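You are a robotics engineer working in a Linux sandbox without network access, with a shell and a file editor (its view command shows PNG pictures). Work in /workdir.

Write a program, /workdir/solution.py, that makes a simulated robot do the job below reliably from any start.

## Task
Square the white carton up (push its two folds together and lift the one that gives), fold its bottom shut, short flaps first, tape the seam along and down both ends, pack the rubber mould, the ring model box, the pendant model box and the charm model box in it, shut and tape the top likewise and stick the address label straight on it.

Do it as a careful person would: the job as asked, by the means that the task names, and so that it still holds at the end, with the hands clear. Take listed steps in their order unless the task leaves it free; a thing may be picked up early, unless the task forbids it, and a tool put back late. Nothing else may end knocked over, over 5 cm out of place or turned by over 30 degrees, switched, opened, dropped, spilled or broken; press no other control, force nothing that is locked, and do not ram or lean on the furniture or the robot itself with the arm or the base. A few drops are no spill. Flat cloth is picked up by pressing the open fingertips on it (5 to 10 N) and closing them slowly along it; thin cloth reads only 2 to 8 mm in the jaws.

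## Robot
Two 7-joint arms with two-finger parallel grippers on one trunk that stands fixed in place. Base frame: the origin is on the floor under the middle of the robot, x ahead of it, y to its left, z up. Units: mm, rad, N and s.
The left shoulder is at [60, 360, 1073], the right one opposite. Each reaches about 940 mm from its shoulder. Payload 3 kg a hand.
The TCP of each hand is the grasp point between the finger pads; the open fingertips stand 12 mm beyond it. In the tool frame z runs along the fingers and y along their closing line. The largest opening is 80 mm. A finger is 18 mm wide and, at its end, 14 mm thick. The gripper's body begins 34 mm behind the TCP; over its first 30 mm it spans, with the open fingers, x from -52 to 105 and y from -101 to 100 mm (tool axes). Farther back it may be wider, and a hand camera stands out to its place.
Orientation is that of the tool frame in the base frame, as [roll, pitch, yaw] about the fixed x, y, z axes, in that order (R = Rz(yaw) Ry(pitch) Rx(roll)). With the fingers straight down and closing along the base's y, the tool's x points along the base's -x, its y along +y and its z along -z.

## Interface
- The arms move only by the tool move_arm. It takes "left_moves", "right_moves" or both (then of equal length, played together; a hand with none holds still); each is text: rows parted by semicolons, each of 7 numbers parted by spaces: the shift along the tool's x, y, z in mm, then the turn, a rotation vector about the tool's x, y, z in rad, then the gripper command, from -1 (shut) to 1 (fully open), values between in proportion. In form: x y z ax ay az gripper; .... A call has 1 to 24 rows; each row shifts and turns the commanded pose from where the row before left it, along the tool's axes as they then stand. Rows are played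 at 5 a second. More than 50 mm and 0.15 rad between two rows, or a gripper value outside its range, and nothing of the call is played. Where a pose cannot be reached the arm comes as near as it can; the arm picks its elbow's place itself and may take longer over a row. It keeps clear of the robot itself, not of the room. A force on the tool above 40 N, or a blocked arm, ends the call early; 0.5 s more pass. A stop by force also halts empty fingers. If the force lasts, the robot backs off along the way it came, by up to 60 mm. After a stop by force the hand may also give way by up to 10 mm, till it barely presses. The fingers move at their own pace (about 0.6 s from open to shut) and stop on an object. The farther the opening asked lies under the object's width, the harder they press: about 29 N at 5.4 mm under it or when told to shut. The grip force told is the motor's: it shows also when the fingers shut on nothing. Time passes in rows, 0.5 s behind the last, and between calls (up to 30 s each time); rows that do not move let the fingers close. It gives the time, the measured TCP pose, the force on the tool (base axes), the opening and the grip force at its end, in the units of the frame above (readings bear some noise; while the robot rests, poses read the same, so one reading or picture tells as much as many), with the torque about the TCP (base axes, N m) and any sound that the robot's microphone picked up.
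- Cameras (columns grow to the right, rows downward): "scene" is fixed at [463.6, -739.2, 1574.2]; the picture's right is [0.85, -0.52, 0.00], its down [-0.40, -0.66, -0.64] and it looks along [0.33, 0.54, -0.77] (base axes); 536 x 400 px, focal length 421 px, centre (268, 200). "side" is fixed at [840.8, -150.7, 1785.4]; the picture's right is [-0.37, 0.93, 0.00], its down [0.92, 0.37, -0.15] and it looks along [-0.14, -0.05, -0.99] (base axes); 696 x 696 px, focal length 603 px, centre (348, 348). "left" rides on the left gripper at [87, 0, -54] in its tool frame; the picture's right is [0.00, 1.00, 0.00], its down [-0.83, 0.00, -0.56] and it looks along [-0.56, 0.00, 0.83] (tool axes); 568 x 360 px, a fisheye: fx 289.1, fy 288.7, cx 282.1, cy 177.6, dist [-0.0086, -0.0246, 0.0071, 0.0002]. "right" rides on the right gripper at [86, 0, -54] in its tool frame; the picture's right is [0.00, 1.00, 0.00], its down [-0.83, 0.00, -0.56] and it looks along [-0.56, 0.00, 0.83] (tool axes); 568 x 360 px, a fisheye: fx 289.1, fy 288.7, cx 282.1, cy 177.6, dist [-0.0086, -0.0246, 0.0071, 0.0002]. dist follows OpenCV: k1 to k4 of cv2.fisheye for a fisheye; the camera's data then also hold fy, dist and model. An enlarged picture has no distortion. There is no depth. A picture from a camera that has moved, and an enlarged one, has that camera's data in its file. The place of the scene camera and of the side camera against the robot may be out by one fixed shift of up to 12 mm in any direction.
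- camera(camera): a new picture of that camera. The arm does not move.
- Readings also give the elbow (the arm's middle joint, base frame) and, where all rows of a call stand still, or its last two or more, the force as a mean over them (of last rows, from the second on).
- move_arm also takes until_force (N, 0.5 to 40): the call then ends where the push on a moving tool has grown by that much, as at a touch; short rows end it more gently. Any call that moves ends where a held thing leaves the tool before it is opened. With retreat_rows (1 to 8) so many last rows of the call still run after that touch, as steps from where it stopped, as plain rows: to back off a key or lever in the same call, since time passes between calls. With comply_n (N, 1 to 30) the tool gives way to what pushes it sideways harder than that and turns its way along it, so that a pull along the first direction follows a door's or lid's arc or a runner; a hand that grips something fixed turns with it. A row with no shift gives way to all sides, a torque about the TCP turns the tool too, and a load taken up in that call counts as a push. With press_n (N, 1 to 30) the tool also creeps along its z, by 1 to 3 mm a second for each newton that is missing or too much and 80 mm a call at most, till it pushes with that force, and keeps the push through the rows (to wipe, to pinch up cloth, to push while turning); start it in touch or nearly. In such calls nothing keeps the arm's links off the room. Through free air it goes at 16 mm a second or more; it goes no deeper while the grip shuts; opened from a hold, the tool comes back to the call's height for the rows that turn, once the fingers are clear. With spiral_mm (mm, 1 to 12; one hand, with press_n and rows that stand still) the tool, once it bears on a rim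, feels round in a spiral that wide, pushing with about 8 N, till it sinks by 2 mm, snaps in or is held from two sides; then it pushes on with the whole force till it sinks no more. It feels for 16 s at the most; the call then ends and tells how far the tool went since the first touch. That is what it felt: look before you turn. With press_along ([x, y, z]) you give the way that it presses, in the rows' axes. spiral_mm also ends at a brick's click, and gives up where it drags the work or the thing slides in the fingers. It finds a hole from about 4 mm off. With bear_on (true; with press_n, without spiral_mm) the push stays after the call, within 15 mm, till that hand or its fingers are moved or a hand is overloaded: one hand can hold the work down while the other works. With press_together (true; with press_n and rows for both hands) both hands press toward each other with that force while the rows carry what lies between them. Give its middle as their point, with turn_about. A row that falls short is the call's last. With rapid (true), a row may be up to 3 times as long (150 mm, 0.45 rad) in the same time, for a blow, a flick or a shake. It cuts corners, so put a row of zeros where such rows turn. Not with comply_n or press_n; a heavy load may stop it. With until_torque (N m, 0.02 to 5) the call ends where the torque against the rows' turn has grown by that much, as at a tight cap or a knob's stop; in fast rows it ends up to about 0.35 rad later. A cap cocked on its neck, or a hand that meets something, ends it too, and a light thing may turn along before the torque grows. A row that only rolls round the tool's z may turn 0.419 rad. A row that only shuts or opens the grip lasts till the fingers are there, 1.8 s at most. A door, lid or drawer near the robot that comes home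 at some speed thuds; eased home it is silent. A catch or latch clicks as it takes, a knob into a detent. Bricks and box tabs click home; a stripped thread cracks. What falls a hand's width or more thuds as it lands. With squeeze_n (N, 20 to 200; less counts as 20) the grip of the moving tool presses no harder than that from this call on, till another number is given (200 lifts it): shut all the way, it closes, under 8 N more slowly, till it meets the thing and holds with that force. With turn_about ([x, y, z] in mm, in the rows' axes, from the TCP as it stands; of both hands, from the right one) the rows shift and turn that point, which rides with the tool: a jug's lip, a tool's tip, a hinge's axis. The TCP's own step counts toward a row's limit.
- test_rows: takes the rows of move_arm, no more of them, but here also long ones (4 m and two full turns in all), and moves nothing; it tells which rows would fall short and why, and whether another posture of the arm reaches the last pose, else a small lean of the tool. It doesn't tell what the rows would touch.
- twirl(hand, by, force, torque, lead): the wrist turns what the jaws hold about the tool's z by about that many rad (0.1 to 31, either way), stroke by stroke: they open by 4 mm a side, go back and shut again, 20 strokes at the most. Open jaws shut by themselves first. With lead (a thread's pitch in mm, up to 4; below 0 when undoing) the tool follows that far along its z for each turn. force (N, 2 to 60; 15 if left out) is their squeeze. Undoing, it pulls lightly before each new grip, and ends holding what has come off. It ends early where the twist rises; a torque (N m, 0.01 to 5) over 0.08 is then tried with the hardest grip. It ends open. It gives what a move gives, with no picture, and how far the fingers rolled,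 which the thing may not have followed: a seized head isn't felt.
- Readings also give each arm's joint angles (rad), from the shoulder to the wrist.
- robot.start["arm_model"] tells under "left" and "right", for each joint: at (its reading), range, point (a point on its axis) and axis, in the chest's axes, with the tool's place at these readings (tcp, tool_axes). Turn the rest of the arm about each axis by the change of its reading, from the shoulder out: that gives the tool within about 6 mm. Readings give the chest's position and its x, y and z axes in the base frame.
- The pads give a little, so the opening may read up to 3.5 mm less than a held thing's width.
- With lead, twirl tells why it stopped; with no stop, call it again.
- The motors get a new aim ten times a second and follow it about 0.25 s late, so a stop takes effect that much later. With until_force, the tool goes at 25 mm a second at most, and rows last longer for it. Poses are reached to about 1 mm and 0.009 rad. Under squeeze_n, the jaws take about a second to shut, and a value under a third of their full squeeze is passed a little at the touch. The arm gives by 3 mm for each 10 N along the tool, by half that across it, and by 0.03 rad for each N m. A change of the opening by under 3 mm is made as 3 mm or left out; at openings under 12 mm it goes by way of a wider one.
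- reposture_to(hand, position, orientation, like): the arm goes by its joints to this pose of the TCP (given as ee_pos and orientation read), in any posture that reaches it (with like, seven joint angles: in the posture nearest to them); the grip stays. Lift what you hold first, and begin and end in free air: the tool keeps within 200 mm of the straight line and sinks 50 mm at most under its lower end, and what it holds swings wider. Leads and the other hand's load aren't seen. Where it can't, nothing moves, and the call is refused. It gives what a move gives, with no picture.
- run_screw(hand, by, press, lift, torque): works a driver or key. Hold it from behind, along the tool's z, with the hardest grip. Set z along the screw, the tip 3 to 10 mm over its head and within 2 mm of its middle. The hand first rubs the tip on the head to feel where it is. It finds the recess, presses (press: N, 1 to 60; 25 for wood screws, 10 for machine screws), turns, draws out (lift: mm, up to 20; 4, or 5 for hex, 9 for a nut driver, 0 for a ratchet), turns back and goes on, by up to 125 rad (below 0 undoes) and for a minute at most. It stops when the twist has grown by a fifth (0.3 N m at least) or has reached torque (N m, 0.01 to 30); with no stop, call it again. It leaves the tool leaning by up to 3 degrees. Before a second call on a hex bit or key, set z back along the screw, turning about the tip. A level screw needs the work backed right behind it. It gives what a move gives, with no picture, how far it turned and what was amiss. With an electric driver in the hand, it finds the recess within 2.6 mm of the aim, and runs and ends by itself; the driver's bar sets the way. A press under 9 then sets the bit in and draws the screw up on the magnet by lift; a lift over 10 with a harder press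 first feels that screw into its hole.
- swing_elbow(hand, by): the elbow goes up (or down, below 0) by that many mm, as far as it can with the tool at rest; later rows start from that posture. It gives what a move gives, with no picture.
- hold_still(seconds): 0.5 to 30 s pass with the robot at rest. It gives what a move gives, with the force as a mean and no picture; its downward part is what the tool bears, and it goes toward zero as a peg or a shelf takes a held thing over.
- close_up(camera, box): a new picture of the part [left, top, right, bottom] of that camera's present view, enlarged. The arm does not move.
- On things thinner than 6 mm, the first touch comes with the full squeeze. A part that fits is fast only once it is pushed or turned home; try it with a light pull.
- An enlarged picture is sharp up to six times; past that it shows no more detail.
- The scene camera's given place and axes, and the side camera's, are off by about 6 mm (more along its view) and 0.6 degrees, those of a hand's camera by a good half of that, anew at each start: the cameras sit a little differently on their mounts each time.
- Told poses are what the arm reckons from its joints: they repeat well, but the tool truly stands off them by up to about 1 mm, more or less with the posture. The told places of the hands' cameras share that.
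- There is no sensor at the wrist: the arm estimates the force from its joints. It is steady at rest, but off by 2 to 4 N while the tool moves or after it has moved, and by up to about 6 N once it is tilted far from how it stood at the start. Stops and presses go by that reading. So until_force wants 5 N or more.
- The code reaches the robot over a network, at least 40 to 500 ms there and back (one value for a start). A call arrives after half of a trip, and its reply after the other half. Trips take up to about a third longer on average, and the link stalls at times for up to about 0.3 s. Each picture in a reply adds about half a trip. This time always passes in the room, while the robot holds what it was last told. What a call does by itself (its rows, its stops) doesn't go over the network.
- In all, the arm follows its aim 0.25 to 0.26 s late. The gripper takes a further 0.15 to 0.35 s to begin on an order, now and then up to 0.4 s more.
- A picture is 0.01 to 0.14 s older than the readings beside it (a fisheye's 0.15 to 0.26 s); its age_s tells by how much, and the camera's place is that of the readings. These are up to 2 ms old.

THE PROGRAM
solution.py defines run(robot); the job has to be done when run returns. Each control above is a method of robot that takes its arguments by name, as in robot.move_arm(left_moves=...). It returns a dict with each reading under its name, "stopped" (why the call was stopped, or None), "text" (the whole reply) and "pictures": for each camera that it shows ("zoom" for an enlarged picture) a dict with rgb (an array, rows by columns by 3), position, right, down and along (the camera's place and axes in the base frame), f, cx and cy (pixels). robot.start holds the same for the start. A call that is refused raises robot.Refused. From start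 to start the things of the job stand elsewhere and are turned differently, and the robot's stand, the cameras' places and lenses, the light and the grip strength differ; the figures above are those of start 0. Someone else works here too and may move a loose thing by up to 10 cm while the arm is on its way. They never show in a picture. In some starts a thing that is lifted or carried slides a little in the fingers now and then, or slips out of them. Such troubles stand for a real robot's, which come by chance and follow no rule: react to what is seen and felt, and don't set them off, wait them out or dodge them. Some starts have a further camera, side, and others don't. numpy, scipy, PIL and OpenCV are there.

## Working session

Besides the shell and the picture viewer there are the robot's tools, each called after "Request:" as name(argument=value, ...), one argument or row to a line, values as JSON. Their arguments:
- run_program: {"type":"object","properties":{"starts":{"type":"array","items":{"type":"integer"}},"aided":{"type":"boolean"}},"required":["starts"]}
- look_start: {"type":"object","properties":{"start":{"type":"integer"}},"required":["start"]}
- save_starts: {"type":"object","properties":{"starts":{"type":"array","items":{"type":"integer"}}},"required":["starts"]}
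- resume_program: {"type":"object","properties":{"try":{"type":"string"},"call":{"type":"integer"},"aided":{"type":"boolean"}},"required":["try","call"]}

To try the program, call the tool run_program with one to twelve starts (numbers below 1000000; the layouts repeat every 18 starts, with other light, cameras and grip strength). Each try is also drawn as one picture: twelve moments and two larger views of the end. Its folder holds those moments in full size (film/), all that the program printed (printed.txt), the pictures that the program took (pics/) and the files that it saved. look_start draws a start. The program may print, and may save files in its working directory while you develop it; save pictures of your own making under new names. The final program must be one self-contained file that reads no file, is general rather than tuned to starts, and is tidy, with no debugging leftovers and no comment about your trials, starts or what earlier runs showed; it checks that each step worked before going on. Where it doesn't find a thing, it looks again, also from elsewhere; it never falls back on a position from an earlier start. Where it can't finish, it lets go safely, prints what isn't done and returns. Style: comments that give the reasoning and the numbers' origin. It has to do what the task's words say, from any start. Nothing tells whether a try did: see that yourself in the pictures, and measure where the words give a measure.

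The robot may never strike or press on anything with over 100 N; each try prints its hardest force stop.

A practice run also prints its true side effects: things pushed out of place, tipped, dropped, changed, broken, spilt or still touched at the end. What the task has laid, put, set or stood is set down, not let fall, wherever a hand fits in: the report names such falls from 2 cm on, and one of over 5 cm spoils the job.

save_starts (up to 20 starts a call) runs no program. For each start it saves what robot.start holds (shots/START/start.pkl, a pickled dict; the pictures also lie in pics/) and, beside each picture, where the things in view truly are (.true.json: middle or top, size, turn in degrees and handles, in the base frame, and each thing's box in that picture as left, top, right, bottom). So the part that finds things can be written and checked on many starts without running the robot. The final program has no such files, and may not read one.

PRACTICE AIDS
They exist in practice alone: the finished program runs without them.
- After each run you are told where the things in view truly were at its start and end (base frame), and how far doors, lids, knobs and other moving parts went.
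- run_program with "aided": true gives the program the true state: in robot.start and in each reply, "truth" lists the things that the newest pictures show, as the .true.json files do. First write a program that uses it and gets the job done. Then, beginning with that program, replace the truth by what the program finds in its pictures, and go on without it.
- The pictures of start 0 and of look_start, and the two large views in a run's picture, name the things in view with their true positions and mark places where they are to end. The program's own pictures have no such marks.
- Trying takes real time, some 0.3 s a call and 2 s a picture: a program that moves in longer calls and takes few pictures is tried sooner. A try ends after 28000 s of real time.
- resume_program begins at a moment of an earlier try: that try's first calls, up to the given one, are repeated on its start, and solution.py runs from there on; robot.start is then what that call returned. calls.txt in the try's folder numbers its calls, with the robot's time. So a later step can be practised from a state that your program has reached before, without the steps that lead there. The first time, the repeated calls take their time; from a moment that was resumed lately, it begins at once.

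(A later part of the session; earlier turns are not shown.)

```bash
cd /workdir; python3 -c "
import json,pickle
for s in range(18):
    d=pickle.load(open(f'shots/{s}/start.pkl','rb'))
    th={}
    for c in d['pictures']:
        for t in json.load(open(f'shots/{s}/pics/000_{c}.true.json'))['things']:
            th[t['name']]=t
    print('==',s,d['left_ee_pos'],d['right_ee_pos'],d['chest position'],d['pictures']['scene']['position'],d['pictures']['side']['position'], d['pictures']['side']['along'])
    for n,t in th.items():
        if 'moves' in t and 'wall' not in n: continue
        print('   ',n,{k:v for k,v in t.items() if k not in('name','box','tilt','moves','shut_open','axis')})
"
```

```text
== 0 [653.3, 188.4, 1001.8] [459.1, -286.0, 996.6] [-0.2, -0.1, 1073.1] [ 463.6 -739.2 1574.2] [ 840.8 -150.7 1785.4] [-0.1362 -0.0543 -0.9892]
    white carton {'centre': [691.0, -287.0, 742.0], 'size': [210.0, 96.0, 4.0], 'yaw': -70.0, 'foot_top_z': [740.0, 743.0]}
    rubber mould {'centre': [670.0, 6.0, 750.0], 'size': [48.0, 66.0, 21.0], 'yaw': 47.0, 'foot_top_z': [740.0, 761.0]}
    white carton inside {'top': [652.0, -302.0, 818.0], 'size': [198.0, 138.0], 'yaw': -70.0}
    ring model box {'centre': [591.0, -114.0, 758.0], 'size': [52.0, 52.0, 36.0], 'yaw': 56.0, 'foot_top_z': [740.0, 776.0]}
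    pendant model box {'centre': [572.0, 30.0, 755.0], 'size': [70.0, 48.0, 30.0], 'yaw': -119.0, 'foot_top_z': [740.0, 770.0]}
    charm model box {'centre': [727.0, 161.0, 755.0], 'size': [60.0, 45.0, 30.0], 'yaw': -25.0, 'foot_top_z': [740.0, 770.0]}
    address label {'centre': [805.0, -32.0, 815.0], 'size': [76.0, 114.0, 0.0], 'yaw': -98.0, 'foot_top_z': [814.0, 816.0]}
    white carton left wall {'centre': [681.0, -259.0, 748.0], 'pivot': [707.0, -329.0, 749.0], 'now': 2.0}
    label feeder {'centre': [831.0, -36.0, 777.0], 'size': [120.0, 118.0, 75.0], 'yaw': -98.0, 'foot_top_z': [740.0, 815.0]}
    white carton back wall {'centre': [743.0, -428.0, 751.0], 'pivot': [780.0, -526.0, 749.0], 'now': 178.0}
    covering rubber slab {'centre': [725.0, 500.0, 745.0], 'size': [48.0, 73.0, 10.0], 'yaw': -90.0, 'foot_top_z': [740.0, 750.0]}
== 1 [539.1, 154.1, 983.2] [472.0, -267.9, 991.8] [0.1, 0.1, 1072.7] [  282.3 -1023.4  1687.5] [ 317.4 -516.3 2021.7] [ 0.2492  0.2686 -0.9305]
    white carton {'centre': [669.0, -246.0, 742.0], 'size': [210.0, 96.0, 4.0], 'yaw': -101.0, 'foot_top_z': [740.0, 743.0]}
    rubber mould {'centre': [746.0, 132.0, 750.0], 'size': [48.0, 66.0, 21.0], 'yaw': 62.0, 'foot_top_z': [740.0, 761.0]}
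    white carton inside {'top': [628.0, -238.0, 818.0], 'size': [198.0, 138.0], 'yaw': -101.0}
    ring model box {'centre': [506.0, -6.0, 758.0], 'size': [52.0, 52.0, 36.0], 'yaw': -138.0, 'foot_top_z': [740.0, 776.0]}
    pendant model box {'centre': [529.0, 130.0, 755.0], 'size': [70.0, 48.0, 30.0], 'yaw': 177.0, 'foot_top_z': [740.0, 770.0]}
    charm model box {'centre': [598.0, -23.0, 755.0], 'size': [60.0, 45.0, 30.0], 'yaw': 115.0, 'foot_top_z': [740.0, 770.0]}
    address label {'centre': [750.0, 8.0, 815.0], 'size': [76.0, 114.0, 0.0], 'yaw': -99.0, 'foot_top_z': [814.0, 816.0]}
    white carton back wall {'centre': [640.0, -393.0, 751.0], 'pivot': [620.0, -496.0, 749.0], 'now': 178.0}
    white carton left wall {'centre': [675.0, -216.0, 748.0], 'pivot': [661.0, -290.0, 749.0], 'now': 2.0}
    white carton right wall {'centre': [635.0, -423.0, 744.0], 'pivot': [649.0, -349.0, 743.0], 'now': 2.0}
    label feeder {'centre': [776.0, 4.0, 777.0], 'size': [120.0, 118.0, 75.0], 'yaw': -99.0, 'foot_top_z': [740.0, 815.0]}
== 2 [583.2, 222.2, 1083.7] [462.1, -234.6, 1052.9] [-0.0, 0.0, 1072.9] [ 196.6  555.  1327.2] [ 247.6   75.6 1685.6] [ 0.2917 -0.138  -0.9465]
    white carton {'centre': [540.0, -135.0, 742.0], 'size': [210.0, 96.0, 4.0], 'yaw': -65.0, 'foot_top_z': [740.0, 743.0]}
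    rubber mould {'centre': [586.0, 121.0, 750.0], 'size': [48.0, 66.0, 21.0], 'yaw': -176.0, 'foot_top_z': [740.0, 761.0]}
    white carton inside {'top': [502.0, -153.0, 818.0], 'size': [198.0, 138.0], 'yaw': -65.0}
    ring model box {'centre': [472.0, 45.0, 758.0], 'size': [52.0, 52.0, 36.0], 'yaw': -29.0, 'foot_top_z': [740.0, 776.0]}
    pendant model box {'centre': [541.0, 205.0, 755.0], 'size': [70.0, 48.0, 30.0], 'yaw': 1.0, 'foot_top_z': [740.0, 770.0]}
    charm model box {'centre': [476.0, 132.0, 755.0], 'size': [60.0, 45.0, 30.0], 'yaw': 164.0, 'foot_top_z': [740.0, 770.0]}
    address label {'centre': [700.0, 172.0, 815.0], 'size': [76.0, 114.0, 0.0], 'yaw': -83.0, 'foot_top_z': [814.0, 816.0]}
    white carton back wall {'centre': [604.0, -271.0, 751.0], 'pivot': [648.0, -366.0, 749.0], 'now': 178.0}
    white carton left wall {'centre': [527.0, -108.0, 748.0], 'pivot': [559.0, -176.0, 749.0], 'now': 2.0}
    label feeder {'centre': [726.0, 175.0, 777.0], 'size': [120.0, 118.0, 75.0], 'yaw': -83.0, 'foot_top_z': [740.0, 815.0]}
== 3 [600.8, 121.5, 1048.0] [520.7, -359.9, 1082.2] [-0.1, -0.1, 1072.9] [   45.4 -1007.8  1549.4] [ 188.4  107.1 2042.8] [ 0.2655 -0.2072 -0.9416]
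    white carton {'centre': [519.0, -210.0, 742.0], 'size': [210.0, 96.0, 4.0], 'yaw': -31.0, 'foot_top_z': [740.0, 743.0]}
    rubber mould {'centre': [535.0, 27.0, 750.0], 'size': [48.0, 66.0, 21.0], 'yaw': -10.0, 'foot_top_z': [740.0, 761.0]}
    white carton inside {'top': [497.0, -246.0, 818.0], 'size': [198.0, 138.0], 'yaw': -31.0}
    ring model box {'centre': [385.0, -1.0, 758.0], 'size': [52.0, 52.0, 36.0], 'yaw': -112.0, 'foot_top_z': [740.0, 776.0]}
    pendant model box {'centre': [434.0, 122.0, 755.0], 'size': [70.0, 48.0, 30.0], 'yaw': 21.0, 'foot_top_z': [740.0, 770.0]}
    charm model box {'centre': [566.0, 181.0, 755.0], 'size': [60.0, 45.0, 30.0], 'yaw': 125.0, 'foot_top_z': [740.0, 770.0]}
    address label {'centre': [640.0, -5.0, 815.0], 'size': [76.0, 114.0, 0.0], 'yaw': -103.0, 'foot_top_z': [814.0, 816.0]}
    label feeder {'centre': [665.0, -11.0, 777.0], 'size': [120.0, 118.0, 75.0], 'yaw': -103.0, 'foot_top_z': [740.0, 815.0]}
    red tape gun {'centre': [597.0, -507.0, 769.0], 'size': [307.0, 125.0, 58.0], 'yaw': 12.0, 'foot_top_z': [740.0, 798.0], 'handles': [[509.0, -543.0, 769.0]]}
    white carton back wall {'centre': [647.0, -288.0, 751.0], 'pivot': [736.0, -342.0, 749.0], 'now': 178.0}
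    white carton left wall {'centre': [493.0, -194.0, 748.0], 'pivot': [557.0, -233.0, 749.0], 'now': 2.0}
== 4 [551.5, 276.1, 1066.8] [493.5, -229.6, 1052.7] [-0.0, -0.1, 1072.9] [ -93.6 -839.7 1562.5] [ 274.3   49.5 1745.1] [ 0.3014 -0.1153 -0.9465]
    white carton {'centre': [550.0, -173.0, 742.0], 'size': [210.0, 96.0, 4.0], 'yaw': -27.0, 'foot_top_z': [740.0, 743.0]}
    rubber mould {'centre': [526.0, 73.0, 750.0], 'size': [48.0, 66.0, 21.0], 'yaw': 163.0, 'foot_top_z': [740.0, 761.0]}
    white carton inside {'top': [531.0, -211.0, 818.0], 'size': [198.0, 138.0], 'yaw': -27.0}
    ring model box {'centre': [442.0, 94.0, 758.0], 'size': [52.0, 52.0, 36.0], 'yaw': -19.0, 'foot_top_z': [740.0, 776.0]}
    pendant model box {'centre': [493.0, 306.0, 755.0], 'size': [70.0, 48.0, 30.0], 'yaw': -137.0, 'foot_top_z': [740.0, 770.0]}
    charm model box {'centre': [530.0, 208.0, 755.0], 'size': [60.0, 45.0, 30.0], 'yaw': -31.0, 'foot_top_z': [740.0, 770.0]}
    address label {'centre': [657.0, 210.0, 815.0], 'size': [76.0, 114.0, 0.0], 'yaw': -115.0, 'foot_top_z': [814.0, 816.0]}
    white carton left wall {'centre': [523.0, -160.0, 748.0], 'pivot': [590.0, -193.0, 749.0], 'now': 2.0}
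    label feeder {'centre': [681.0, 199.0, 777.0], 'size': [120.0, 118.0, 75.0], 'yaw': -115.0, 'foot_top_z': [740.0, 815.0]}
    white carton back wall {'centre': [684.0, -240.0, 751.0], 'pivot': [778.0, -288.0, 749.0], 'now': 178.0}
== 5 [480.4, 237.8, 1019.0] [500.8, -248.5, 1071.6] [0.1, 0.1, 1073.1] [ -241.8 -1148.4  1871.2] [ 350.6  177.6 1777. ] [ 0.2119 -0.2545 -0.9436]
    white carton {'centre': [637.0, -156.0, 742.0], 'size': [210.0, 96.0, 4.0], 'yaw': -125.0, 'foot_top_z': [740.0, 743.0]}
    rubber mould {'centre': [487.0, -33.0, 750.0], 'size': [48.0, 66.0, 21.0], 'yaw': -2.0, 'foot_top_z': [740.0, 761.0]}
    white carton inside {'top': [603.0, -132.0, 818.0], 'size': [198.0, 138.0], 'yaw': -125.0}
    ring model box {'centre': [596.0, 45.0, 758.0], 'size': [52.0, 52.0, 36.0], 'yaw': -110.0, 'foot_top_z': [740.0, 776.0]}
    pendant model box {'centre': [641.0, 177.0, 755.0], 'size': [70.0, 48.0, 30.0], 'yaw': 110.0, 'foot_top_z': [740.0, 770.0]}
    charm model box {'centre': [561.0, 283.0, 755.0], 'size': [60.0, 45.0, 30.0], 'yaw': 29.0, 'foot_top_z': [740.0, 770.0]}
    address label {'centre': [780.0, 72.0, 815.0], 'size': [76.0, 114.0, 0.0], 'yaw': -82.0, 'foot_top_z': [814.0, 816.0]}
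    white carton back wall {'centre': [552.0, -280.0, 751.0], 'pivot': [492.0, -366.0, 749.0], 'now': 178.0}
    white carton right wall {'centre': [535.0, -305.0, 744.0], 'pivot': [577.0, -243.0, 743.0], 'now': 2.0}
    white carton left wall {'centre': [654.0, -132.0, 748.0], 'pivot': [612.0, -193.0, 749.0], 'now': 2.0}
== 6 [598.7, 159.5, 1061.1] [476.5, -239.7, 1031.1] [-0.1, -0.0, 1073.0] [ -342.6 -1518.   2157. ] [ 471.  -138.7 1755.8] [ 0.1781  0.0487 -0.9828]
    white carton {'centre': [596.0, -206.0, 742.0], 'size': [210.0, 96.0, 4.0], 'yaw': -80.0, 'foot_top_z': [740.0, 743.0]}
    rubber mould {'centre': [567.0, 229.0, 750.0], 'size': [48.0, 66.0, 21.0], 'yaw': -8.0, 'foot_top_z': [740.0, 761.0]}
    white carton inside {'top': [554.0, -213.0, 818.0], 'size': [198.0, 138.0], 'yaw': -80.0}
    ring model box {'centre': [508.0, 1.0, 758.0], 'size': [52.0, 52.0, 36.0], 'yaw': -163.0, 'foot_top_z': [740.0, 776.0]}
    pendant model box {'centre': [663.0, 181.0, 755.0], 'size': [70.0, 48.0, 30.0], 'yaw': -7.0, 'foot_top_z': [740.0, 770.0]}
    charm model box {'centre': [595.0, 5.0, 755.0], 'size': [60.0, 45.0, 30.0], 'yaw': -22.0, 'foot_top_z': [740.0, 770.0]}
    address label {'centre': [731.0, 45.0, 815.0], 'size': [76.0, 114.0, 0.0], 'yaw': -99.0, 'foot_top_z': [814.0, 816.0]}
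    white carton left wall {'centre': [591.0, -176.0, 748.0], 'pivot': [603.0, -250.0, 749.0], 'now': 2.0}
    white carton back wall {'centre': [620.0, -353.0, 751.0], 'pivot': [638.0, -457.0, 749.0], 'now': 178.0}
    label feeder {'centre': [757.0, 41.0, 777.0], 'size': [120.0, 118.0, 75.0], 'yaw': -99.0, 'foot_top_z': [740.0, 815.0]}
== 7 [508.6, 82.6, 1016.0] [580.1, -342.1, 1032.1] [0.1, 0.2, 1073.1] [ 544.3  266.6 1567.3] [ 628.7 -482.7 1700.3] [ 0.1727  0.2884 -0.9418]
    rubber mould {'centre': [749.0, -81.0, 750.0], 'size': [48.0, 66.0, 21.0], 'yaw': -107.0, 'foot_top_z': [740.0, 761.0]}
    white carton inside {'top': [710.0, -275.0, 818.0], 'size': [198.0, 138.0], 'yaw': -127.0}
    ring model box {'centre': [775.0, 106.0, 758.0], 'size': [52.0, 52.0, 36.0], 'yaw': -19.0, 'foot_top_z': [740.0, 776.0]}
    pendant model box {'centre': [630.0, -89.0, 755.0], 'size': [70.0, 48.0, 30.0], 'yaw': 5.0, 'foot_top_z': [740.0, 770.0]}
    charm model box {'centre': [788.0, 16.0, 755.0], 'size': [60.0, 45.0, 30.0], 'yaw': 92.0, 'foot_top_z': [740.0, 770.0]}
    address label {'centre': [896.0, -77.0, 815.0], 'size': [76.0, 114.0, 0.0], 'yaw': -109.0, 'foot_top_z': [814.0, 816.0]}
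    white carton back wall {'centre': [653.0, -420.0, 751.0], 'pivot': [589.0, -503.0, 749.0], 'now': 178.0}
    white carton left wall {'centre': [762.0, -277.0, 748.0], 'pivot': [716.0, -336.0, 749.0], 'now': 2.0}
== 8 [514.3, 103.1, 979.0] [521.5, -352.4, 1006.7] [-0.1, -0.1, 1072.9] [ 906.4  617.  1779.4] [ 441.4   32.7 1752.5] [ 0.1659 -0.2894 -0.9427]
    white carton {'centre': [574.0, -265.0, 742.0], 'size': [210.0, 96.0, 4.0], 'yaw': -105.0, 'foot_top_z': [740.0, 743.0]}
    rubber mould {'centre': [511.0, -22.0, 750.0], 'size': [48.0, 66.0, 21.0], 'yaw': -22.0, 'foot_top_z': [740.0, 761.0]}
    white carton inside {'top': [533.0, -254.0, 818.0], 'size': [198.0, 138.0], 'yaw': -105.0}
    ring model box {'centre': [541.0, 145.0, 758.0], 'size': [52.0, 52.0, 36.0], 'yaw': -176.0, 'foot_top_z': [740.0, 776.0]}
    pendant model box {'centre': [446.0, 103.0, 755.0], 'size': [70.0, 48.0, 30.0], 'yaw': -177.0, 'foot_top_z': [740.0, 770.0]}
    charm model box {'centre': [692.0, 109.0, 755.0], 'size': [60.0, 45.0, 30.0], 'yaw': 31.0, 'foot_top_z': [740.0, 770.0]}
    address label {'centre': [702.0, -20.0, 815.0], 'size': [76.0, 114.0, 0.0], 'yaw': -111.0, 'foot_top_z': [814.0, 816.0]}
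    white carton back wall {'centre': [534.0, -410.0, 751.0], 'pivot': [507.0, -511.0, 749.0], 'now': 178.0}
    white carton left wall {'centre': [581.0, -236.0, 748.0], 'pivot': [562.0, -308.0, 749.0], 'now': 2.0}
    label feeder {'centre': [726.0, -29.0, 777.0], 'size': [120.0, 118.0, 75.0], 'yaw': -111.0, 'foot_top_z': [740.0, 815.0]}
== 9 [638.7, 108.7, 1058.4] [587.8, -350.3, 1027.6] [-0.0, 0.0, 1072.8] [ 353.7 -933.  1377.2] [ 269.8   50.9 1788.2] [ 0.198  -0.2785 -0.9398]
    white carton {'centre': [493.0, -248.0, 742.0], 'size': [210.0, 96.0, 4.0], 'yaw': -88.0, 'foot_top_z': [740.0, 743.0]}
    rubber mould {'centre': [432.0, -77.0, 750.0], 'size': [48.0, 66.0, 21.0], 'yaw': 109.0, 'foot_top_z': [740.0, 761.0]}
    white carton inside {'top': [451.0, -249.0, 818.0], 'size': [198.0, 138.0], 'yaw': -88.0}
    ring model box {'centre': [503.0, 37.0, 758.0], 'size': [52.0, 52.0, 36.0], 'yaw': -71.0, 'foot_top_z': [740.0, 776.0]}
    pendant model box {'centre': [442.0, 172.0, 755.0], 'size': [70.0, 48.0, 30.0], 'yaw': -127.0, 'foot_top_z': [740.0, 770.0]}
    charm model box {'centre': [628.0, 43.0, 755.0], 'size': [60.0, 45.0, 30.0], 'yaw': -95.0, 'foot_top_z': [740.0, 770.0]}
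    address label {'centre': [681.0, -118.0, 815.0], 'size': [76.0, 114.0, 0.0], 'yaw': -117.0, 'foot_top_z': [814.0, 816.0]}
    white carton back wall {'centre': [497.0, -398.0, 751.0], 'pivot': [501.0, -503.0, 749.0], 'now': 178.0}
    white carton right wall {'centre': [498.0, -428.0, 744.0], 'pivot': [496.0, -353.0, 743.0], 'now': 2.0}
    white carton left wall {'centre': [492.0, -218.0, 748.0], 'pivot': [494.0, -293.0, 749.0], 'now': 2.0}
== 10 [481.2, 61.8, 982.8] [492.2, -296.6, 1027.0] [-0.0, -0.0, 1073.0] [ 301.9 -857.8 1439.2] [ 587.6  -82.9 1808.2] [-0.13   -0.0369 -0.9908]
    white carton {'centre': [652.0, -209.0, 742.0], 'size': [210.0, 96.0, 4.0], 'yaw': -97.0, 'foot_top_z': [740.0, 743.0]}
    rubber mould {'centre': [643.0, 147.0, 750.0], 'size': [48.0, 66.0, 21.0], 'yaw': 69.0, 'foot_top_z': [740.0, 761.0]}
    white carton inside {'top': [610.0, -204.0, 818.0], 'size': [198.0, 138.0], 'yaw': -97.0}
    ring model box {'centre': [468.0, -210.0, 758.0], 'size': [52.0, 52.0, 36.0], 'yaw': 70.0, 'foot_top_z': [740.0, 776.0]}
    pendant model box {'centre': [528.0, 21.0, 755.0], 'size': [70.0, 48.0, 30.0], 'yaw': -179.0, 'foot_top_z': [740.0, 770.0]}
    charm model box {'centre': [401.0, -49.0, 755.0], 'size': [60.0, 45.0, 30.0], 'yaw': 125.0, 'foot_top_z': [740.0, 770.0]}
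    address label {'centre': [665.0, -14.0, 815.0], 'size': [76.0, 114.0, 0.0], 'yaw': -71.0, 'foot_top_z': [814.0, 816.0]}
    label feeder {'centre': [690.0, -6.0, 777.0], 'size': [120.0, 118.0, 75.0], 'yaw': -71.0, 'foot_top_z': [740.0, 815.0]}
    white carton back wall {'centre': [634.0, -358.0, 751.0], 'pivot': [622.0, -462.0, 749.0], 'now': 178.0}
    white carton right wall {'centre': [631.0, -388.0, 744.0], 'pivot': [639.0, -313.0, 743.0], 'now': 2.0}
    white carton left wall {'centre': [655.0, -179.0, 748.0], 'pivot': [646.0, -253.0, 749.0], 'now': 2.0}
== 11 [599.0, 191.7, 989.0] [568.0, -339.4, 988.0] [-0.0, 0.1, 1073.2] [ 188.6 -682.4 1391.2] [ 149.8  -38.2 2043.5] [ 0.3485  0.0018 -0.9373]
    white carton {'centre': [552.0, -180.0, 742.0], 'size': [210.0, 96.0, 4.0], 'yaw': -96.0, 'foot_top_z': [740.0, 743.0]}
    rubber mould {'centre': [607.0, -11.0, 750.0], 'size': [48.0, 66.0, 21.0], 'yaw': 109.0, 'foot_top_z': [740.0, 761.0]}
    white carton inside {'top': [510.0, -176.0, 818.0], 'size': [198.0, 138.0], 'yaw': -96.0}
    ring model box {'centre': [544.0, 78.0, 758.0], 'size': [52.0, 52.0, 36.0], 'yaw': -142.0, 'foot_top_z': [740.0, 776.0]}
    pendant model box {'centre': [510.0, 238.0, 755.0], 'size': [70.0, 48.0, 30.0], 'yaw': -22.0, 'foot_top_z': [740.0, 770.0]}
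    charm model box {'centre': [652.0, 116.0, 755.0], 'size': [60.0, 45.0, 30.0], 'yaw': -1.0, 'foot_top_z': [740.0, 770.0]}
    address label {'centre': [777.0, 49.0, 815.0], 'size': [76.0, 114.0, 0.0], 'yaw': -83.0, 'foot_top_z': [814.0, 816.0]}
    white carton back wall {'centre': [536.0, -329.0, 751.0], 'pivot': [525.0, -434.0, 749.0], 'now': 178.0}
    white carton right wall {'centre': [533.0, -359.0, 744.0], 'pivot': [541.0, -285.0, 743.0], 'now': 2.0}
    white carton left wall {'centre': [555.0, -150.0, 748.0], 'pivot': [547.0, -225.0, 749.0], 'now': 2.0}
== 12 [580.3, 263.6, 1016.7] [480.2, -292.7, 1046.1] [-0.0, -0.1, 1073.0] [ -11.5 -911.4 1614.4] [ 428.  -155.3 1785.8] [ 0.2156  0.0545 -0.975 ]
    white carton {'centre': [692.0, -215.0, 742.0], 'size': [210.0, 96.0, 4.0], 'yaw': -100.0, 'foot_top_z': [740.0, 743.0]}
    rubber mould {'centre': [679.0, 213.0, 750.0], 'size': [48.0, 66.0, 21.0], 'yaw': -100.0, 'foot_top_z': [740.0, 761.0]}
    white carton inside {'top': [651.0, -208.0, 818.0], 'size': [198.0, 138.0], 'yaw': -100.0}
    ring model box {'centre': [583.0, 108.0, 758.0], 'size': [52.0, 52.0, 36.0], 'yaw': -157.0, 'foot_top_z': [740.0, 776.0]}
    pendant model box {'centre': [572.0, 256.0, 755.0], 'size': [70.0, 48.0, 30.0], 'yaw': 173.0, 'foot_top_z': [740.0, 770.0]}
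    charm model box {'centre': [625.0, -21.0, 755.0], 'size': [60.0, 45.0, 30.0], 'yaw': -6.0, 'foot_top_z': [740.0, 770.0]}
    address label {'centre': [688.0, 95.0, 815.0], 'size': [76.0, 114.0, 0.0], 'yaw': -96.0, 'foot_top_z': [814.0, 816.0]}
    label feeder {'centre': [714.0, 93.0, 777.0], 'size': [120.0, 118.0, 75.0], 'yaw': -96.0, 'foot_top_z': [740.0, 815.0]}
    white carton back wall {'centre': [666.0, -363.0, 751.0], 'pivot': [648.0, -467.0, 749.0], 'now': 178.0}
    white carton right wall {'centre': [661.0, -393.0, 744.0], 'pivot': [674.0, -319.0, 743.0], 'now': 2.0}
    white carton left wall {'centre': [698.0, -186.0, 748.0], 'pivot': [685.0, -260.0, 749.0], 'now': 2.0}
== 13 [460.3, 237.9, 1050.4] [549.0, -163.4, 990.2] [-0.1, 0.1, 1073.0] [  96.  -642.6 1340. ] [ 499.7  214.2 1744.2] [ 0.0125 -0.2716 -0.9623]
    white carton {'centre': [541.0, -111.0, 742.0], 'size': [210.0, 96.0, 4.0], 'yaw': -96.0, 'foot_top_z': [740.0, 743.0]}
    rubber mould {'centre': [510.0, 80.0, 750.0], 'size': [48.0, 66.0, 21.0], 'yaw': 19.0, 'foot_top_z': [740.0, 761.0]}
    white carton inside {'top': [500.0, -107.0, 818.0], 'size': [198.0, 138.0], 'yaw': -96.0}
    ring model box {'centre': [417.0, 76.0, 758.0], 'size': [52.0, 52.0, 36.0], 'yaw': 2.0, 'foot_top_z': [740.0, 776.0]}
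    pendant model box {'centre': [506.0, 281.0, 755.0], 'size': [70.0, 48.0, 30.0], 'yaw': 59.0, 'foot_top_z': [740.0, 770.0]}
    charm model box {'centre': [623.0, 258.0, 755.0], 'size': [60.0, 45.0, 30.0], 'yaw': -105.0, 'foot_top_z': [740.0, 770.0]}
    address label {'centre': [719.0, 113.0, 815.0], 'size': [76.0, 114.0, 0.0], 'yaw': -61.0, 'foot_top_z': [814.0, 816.0]}
    white carton left wall {'centre': [544.0, -81.0, 748.0], 'pivot': [537.0, -156.0, 749.0], 'now': 2.0}
    white carton back wall {'centre': [526.0, -261.0, 751.0], 'pivot': [516.0, -365.0, 749.0], 'now': 178.0}
    white carton right wall {'centre': [523.0, -291.0, 744.0], 'pivot': [531.0, -216.0, 743.0], 'now': 2.0}
== 14 [511.9, 212.3, 1064.3] [653.6, -227.8, 1048.9] [-0.0, 0.2, 1072.8] [ 405.2 -696.6 1595.1] [ 8.9820e+02 -1.8000e+00  2.1402e+03] [-0.2627 -0.13   -0.9561]
    white carton {'centre': [534.0, -145.0, 742.0], 'size': [210.0, 96.0, 4.0], 'yaw': -23.0, 'foot_top_z': [740.0, 743.0]}
    rubber mould {'centre': [559.0, 93.0, 750.0], 'size': [48.0, 66.0, 21.0], 'yaw': 115.0, 'foot_top_z': [740.0, 761.0]}
    white carton inside {'top': [518.0, -184.0, 818.0], 'size': [198.0, 138.0], 'yaw': -23.0}
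    ring model box {'centre': [446.0, 104.0, 758.0], 'size': [52.0, 52.0, 36.0], 'yaw': 145.0, 'foot_top_z': [740.0, 776.0]}
    pendant model box {'centre': [629.0, 267.0, 755.0], 'size': [70.0, 48.0, 30.0], 'yaw': -126.0, 'foot_top_z': [740.0, 770.0]}
    charm model box {'centre': [509.0, 232.0, 755.0], 'size': [60.0, 45.0, 30.0], 'yaw': 178.0, 'foot_top_z': [740.0, 770.0]}
    address label {'centre': [728.0, 75.0, 815.0], 'size': [76.0, 114.0, 0.0], 'yaw': -103.0, 'foot_top_z': [814.0, 816.0]}
    white carton back wall {'centre': [672.0, -204.0, 751.0], 'pivot': [768.0, -246.0, 749.0], 'now': 178.0}
    white carton left wall {'centre': [507.0, -133.0, 748.0], 'pivot': [576.0, -163.0, 749.0], 'now': 2.0}
    carton leaflet {'centre': [913.0, -317.0, 873.0], 'size': [420.0, 193.0, 265.0], 'yaw': -90.0, 'foot_top_z': [740.0, 1005.0]}
== 15 [517.5, 146.8, 1019.6] [588.1, -306.7, 1013.3] [-0.2, 0.0, 1073.0] [ 542.8 -927.2 1359. ] [ 492.2   92.7 1755.9] [ 0.209  -0.2706 -0.9397]
    white carton {'centre': [738.0, -282.0, 742.0], 'size': [210.0, 96.0, 4.0], 'yaw': -111.0, 'foot_top_z': [740.0, 743.0]}
    rubber mould {'centre': [703.0, -53.0, 750.0], 'size': [48.0, 66.0, 21.0], 'yaw': -41.0, 'foot_top_z': [740.0, 761.0]}
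    white carton inside {'top': [699.0, -267.0, 818.0], 'size': [198.0, 138.0], 'yaw': -111.0}
    ring model box {'centre': [623.0, 55.0, 758.0], 'size': [52.0, 52.0, 36.0], 'yaw': 133.0, 'foot_top_z': [740.0, 776.0]}
    pendant model box {'centre': [736.0, 79.0, 755.0], 'size': [70.0, 48.0, 30.0], 'yaw': 118.0, 'foot_top_z': [740.0, 770.0]}
    charm model box {'centre': [681.0, 209.0, 755.0], 'size': [60.0, 45.0, 30.0], 'yaw': -141.0, 'foot_top_z': [740.0, 770.0]}
    address label {'centre': [856.0, 33.0, 815.0], 'size': [76.0, 114.0, 0.0], 'yaw': -87.0, 'foot_top_z': [814.0, 816.0]}
    white carton back wall {'centre': [685.0, -422.0, 751.0], 'pivot': [647.0, -520.0, 749.0], 'now': 178.0}
    white carton left wall {'centre': [749.0, -254.0, 748.0], 'pivot': [722.0, -324.0, 749.0], 'now': 2.0}
    white carton right wall {'centre': [674.0, -450.0, 744.0], 'pivot': [701.0, -380.0, 743.0], 'now': 2.0}
== 16 [527.9, 192.0, 1014.8] [548.0, -211.6, 1013.0] [0.1, -0.1, 1072.9] [ 389.4 -973.2 1744.4] [ 784.4   44.9 1770.8] [-0.1922 -0.1539 -0.9692]
    white carton {'centre': [653.0, -147.0, 742.0], 'size': [210.0, 96.0, 4.0], 'yaw': -98.0, 'foot_top_z': [740.0, 743.0]}
    rubber mould {'centre': [626.0, 67.0, 750.0], 'size': [48.0, 66.0, 21.0], 'yaw': -31.0, 'foot_top_z': [740.0, 761.0]}
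    white carton inside {'top': [611.0, -141.0, 818.0], 'size': [198.0, 138.0], 'yaw': -98.0}
    ring model box {'centre': [531.0, 50.0, 758.0], 'size': [52.0, 52.0, 36.0], 'yaw': -2.0, 'foot_top_z': [740.0, 776.0]}
    pendant model box {'centre': [579.0, 242.0, 755.0], 'size': [70.0, 48.0, 30.0], 'yaw': 57.0, 'foot_top_z': [740.0, 770.0]}
    charm model box {'centre': [487.0, 177.0, 755.0], 'size': [60.0, 45.0, 30.0], 'yaw': 126.0, 'foot_top_z': [740.0, 770.0]}
    address label {'centre': [744.0, 157.0, 815.0], 'size': [76.0, 114.0, 0.0], 'yaw': -95.0, 'foot_top_z': [814.0, 816.0]}
    white carton back wall {'centre': [632.0, -296.0, 751.0], 'pivot': [617.0, -400.0, 749.0], 'now': 178.0}
    white carton left wall {'centre': [657.0, -118.0, 748.0], 'pivot': [647.0, -192.0, 749.0], 'now': 2.0}
    white carton right wall {'centre': [628.0, -326.0, 744.0], 'pivot': [638.0, -251.0, 743.0], 'now': 2.0}
== 17 [559.8, 352.3, 1020.0] [621.9, -177.7, 1041.7] [-0.1, 0.1, 1072.8] [ 940.3  460.6 1620.7] [ 482.3   62.  1782.5] [ 0.1529  0.0348 -0.9876]
    white carton {'centre': [654.0, -116.0, 742.0], 'size': [210.0, 96.0, 4.0], 'yaw': -85.0, 'foot_top_z': [740.0, 743.0]}
    rubber mould {'centre': [621.0, 177.0, 750.0], 'size': [48.0, 66.0, 21.0], 'yaw': -73.0, 'foot_top_z': [740.0, 761.0]}
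    white carton inside {'top': [612.0, -120.0, 818.0], 'size': [198.0, 138.0], 'yaw': -85.0}
    ring model box {'centre': [472.0, 141.0, 758.0], 'size': [52.0, 52.0, 36.0], 'yaw': -6.0, 'foot_top_z': [740.0, 776.0]}
    pendant model box {'centre': [503.0, 363.0, 755.0], 'size': [70.0, 48.0, 30.0], 'yaw': 83.0, 'foot_top_z': [740.0, 770.0]}
    charm model box {'centre': [641.0, 387.0, 755.0], 'size': [60.0, 45.0, 30.0], 'yaw': 125.0, 'foot_top_z': [740.0, 770.0]}
    address label {'centre': [775.0, 150.0, 815.0], 'size': [76.0, 114.0, 0.0], 'yaw': -86.0, 'foot_top_z': [814.0, 816.0]}
    white carton back wall {'centre': [668.0, -265.0, 751.0], 'pivot': [678.0, -370.0, 749.0], 'now': 178.0}
    white carton left wall {'centre': [651.0, -86.0, 748.0], 'pivot': [658.0, -161.0, 749.0], 'now': 2.0}
    label feeder {'centre': [801.0, 152.0, 777.0], 'size': [120.0, 118.0, 75.0], 'yaw': -86.0, 'foot_top_z': [740.0, 815.0]}
```

```bash
cd /workdir; mkdir -p tmp; python3 -c "
import pickle,numpy as np,cv2
ims=[];ims2=[]
for s in range(18):
    d=pickle.load(open(f'shots/{s}/start.pkl','rb'))
    im=d['pictures']['side']['rgb'][:,:,::-1].copy()
    print(im.shape,d['pictures']['scene']['rgb'].shape)
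    im=cv2.resize(im,(600,600))
    cv2.putText(im,str(s),(10,30),0,1,(0,255,255),2)
    ims.append(im)
    im=d['pictures']['scene']['rgb'][:,:,::-1].copy()
    im=cv2.resize(im,(536,400))
    cv2.putText(im,str(s),(10,30),0,1,(0,255,255),2)
    ims2.append(im)
for k in range(3):
    cv2.imwrite(f'tmp/side{k}.png',np.vstack([np.hstack(ims[k*6+i*3:k*6+i*3+3]) for i in range(2)]))
for k in range(2):
    cv2.imwrite(f'tmp/scene{k}.png',np.vstack([np.hstack(ims2[k*9+i*3:k*9+i*3+3]) for i in range(3)]))
"; python3 -c "import mujoco" ; python3 -c "import scipy,cv2,matplotlib;print(scipy.__version__,cv2.__version__)"; python3 -c "import scipy,cv2;print(scipy.__version__,cv2.__version__)"; which gcc g++ cc
```

```text
(696, 696, 3) (400, 536, 3)
(696, 696, 3) (400, 536, 3)
(696, 696, 3) (400, 536, 3)
(696, 696, 3) (400, 536, 3)
(696, 696, 3) (400, 536, 3)
(696, 696, 3) (400, 536, 3)
(696, 696, 3) (400, 536, 3)
(696, 696, 3) (400, 536, 3)
(696, 696, 3) (400, 536, 3)
(696, 696, 3) (400, 536, 3)
(696, 696, 3) (400, 536, 3)
(696, 696, 3) (400, 536, 3)
(696, 696, 3) (400, 536, 3)
(696, 696, 3) (400, 536, 3)
(696, 696, 3) (400, 536, 3)
(696, 696, 3) (400, 536, 3)
(696, 696, 3) (400, 536, 3)
(696, 696, 3) (400, 536, 3)
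1.16.1 4.12.0Traceback (most recent call last):
  File "<string>", line 1, in <module>
    import scipy,cv2,matplotlib;print(scipy.__version__,cv2.__version__)
    ^^^^^^^^^^^^^^^^^^^^^^^^^^^
ModuleNotFoundError: No module named 'matplotlib'
which: no gcc in (/usr/local/sbin:/usr/local/bin:/usr/sbin:/usr/bin:/sbin:/bin)
which: no g++ in (/usr/local/sbin:/usr/local/bin:/usr/sbin:/usr/bin:/sbin:/bin)
which: no cc in (/usr/local/sbin:/usr/local/bin:/usr/sbin:/usr/bin:/sbin:/bin)
```

```bash
cd /workdir; python3 -c "import mujoco; print(mujoco.__version__)"; python3 -c "
import importlib.metadata as m
print(sorted((d.metadata['Name'],d.version) for d in m.distributions()))"
```

```text
3.10.0
[('PyOpenGL', '3.1.10'), ('absl-py', '2.2.2'), ('etils', '1.12.0'), ('fsspec', '2024.12.0'), ('glfw', '2.10.0'), ('importlib_resources', '6.4.4'), ('mujoco', '3.10.0'), ('numpy', '2.3.5'), ('opencv-python-headless', '4.12.0.88'), ('pillow', '12.3.0'), ('scipy', '1.16.1'), ('typing_extensions', '4.15.0'), ('zipp', '3.21.0')]
```

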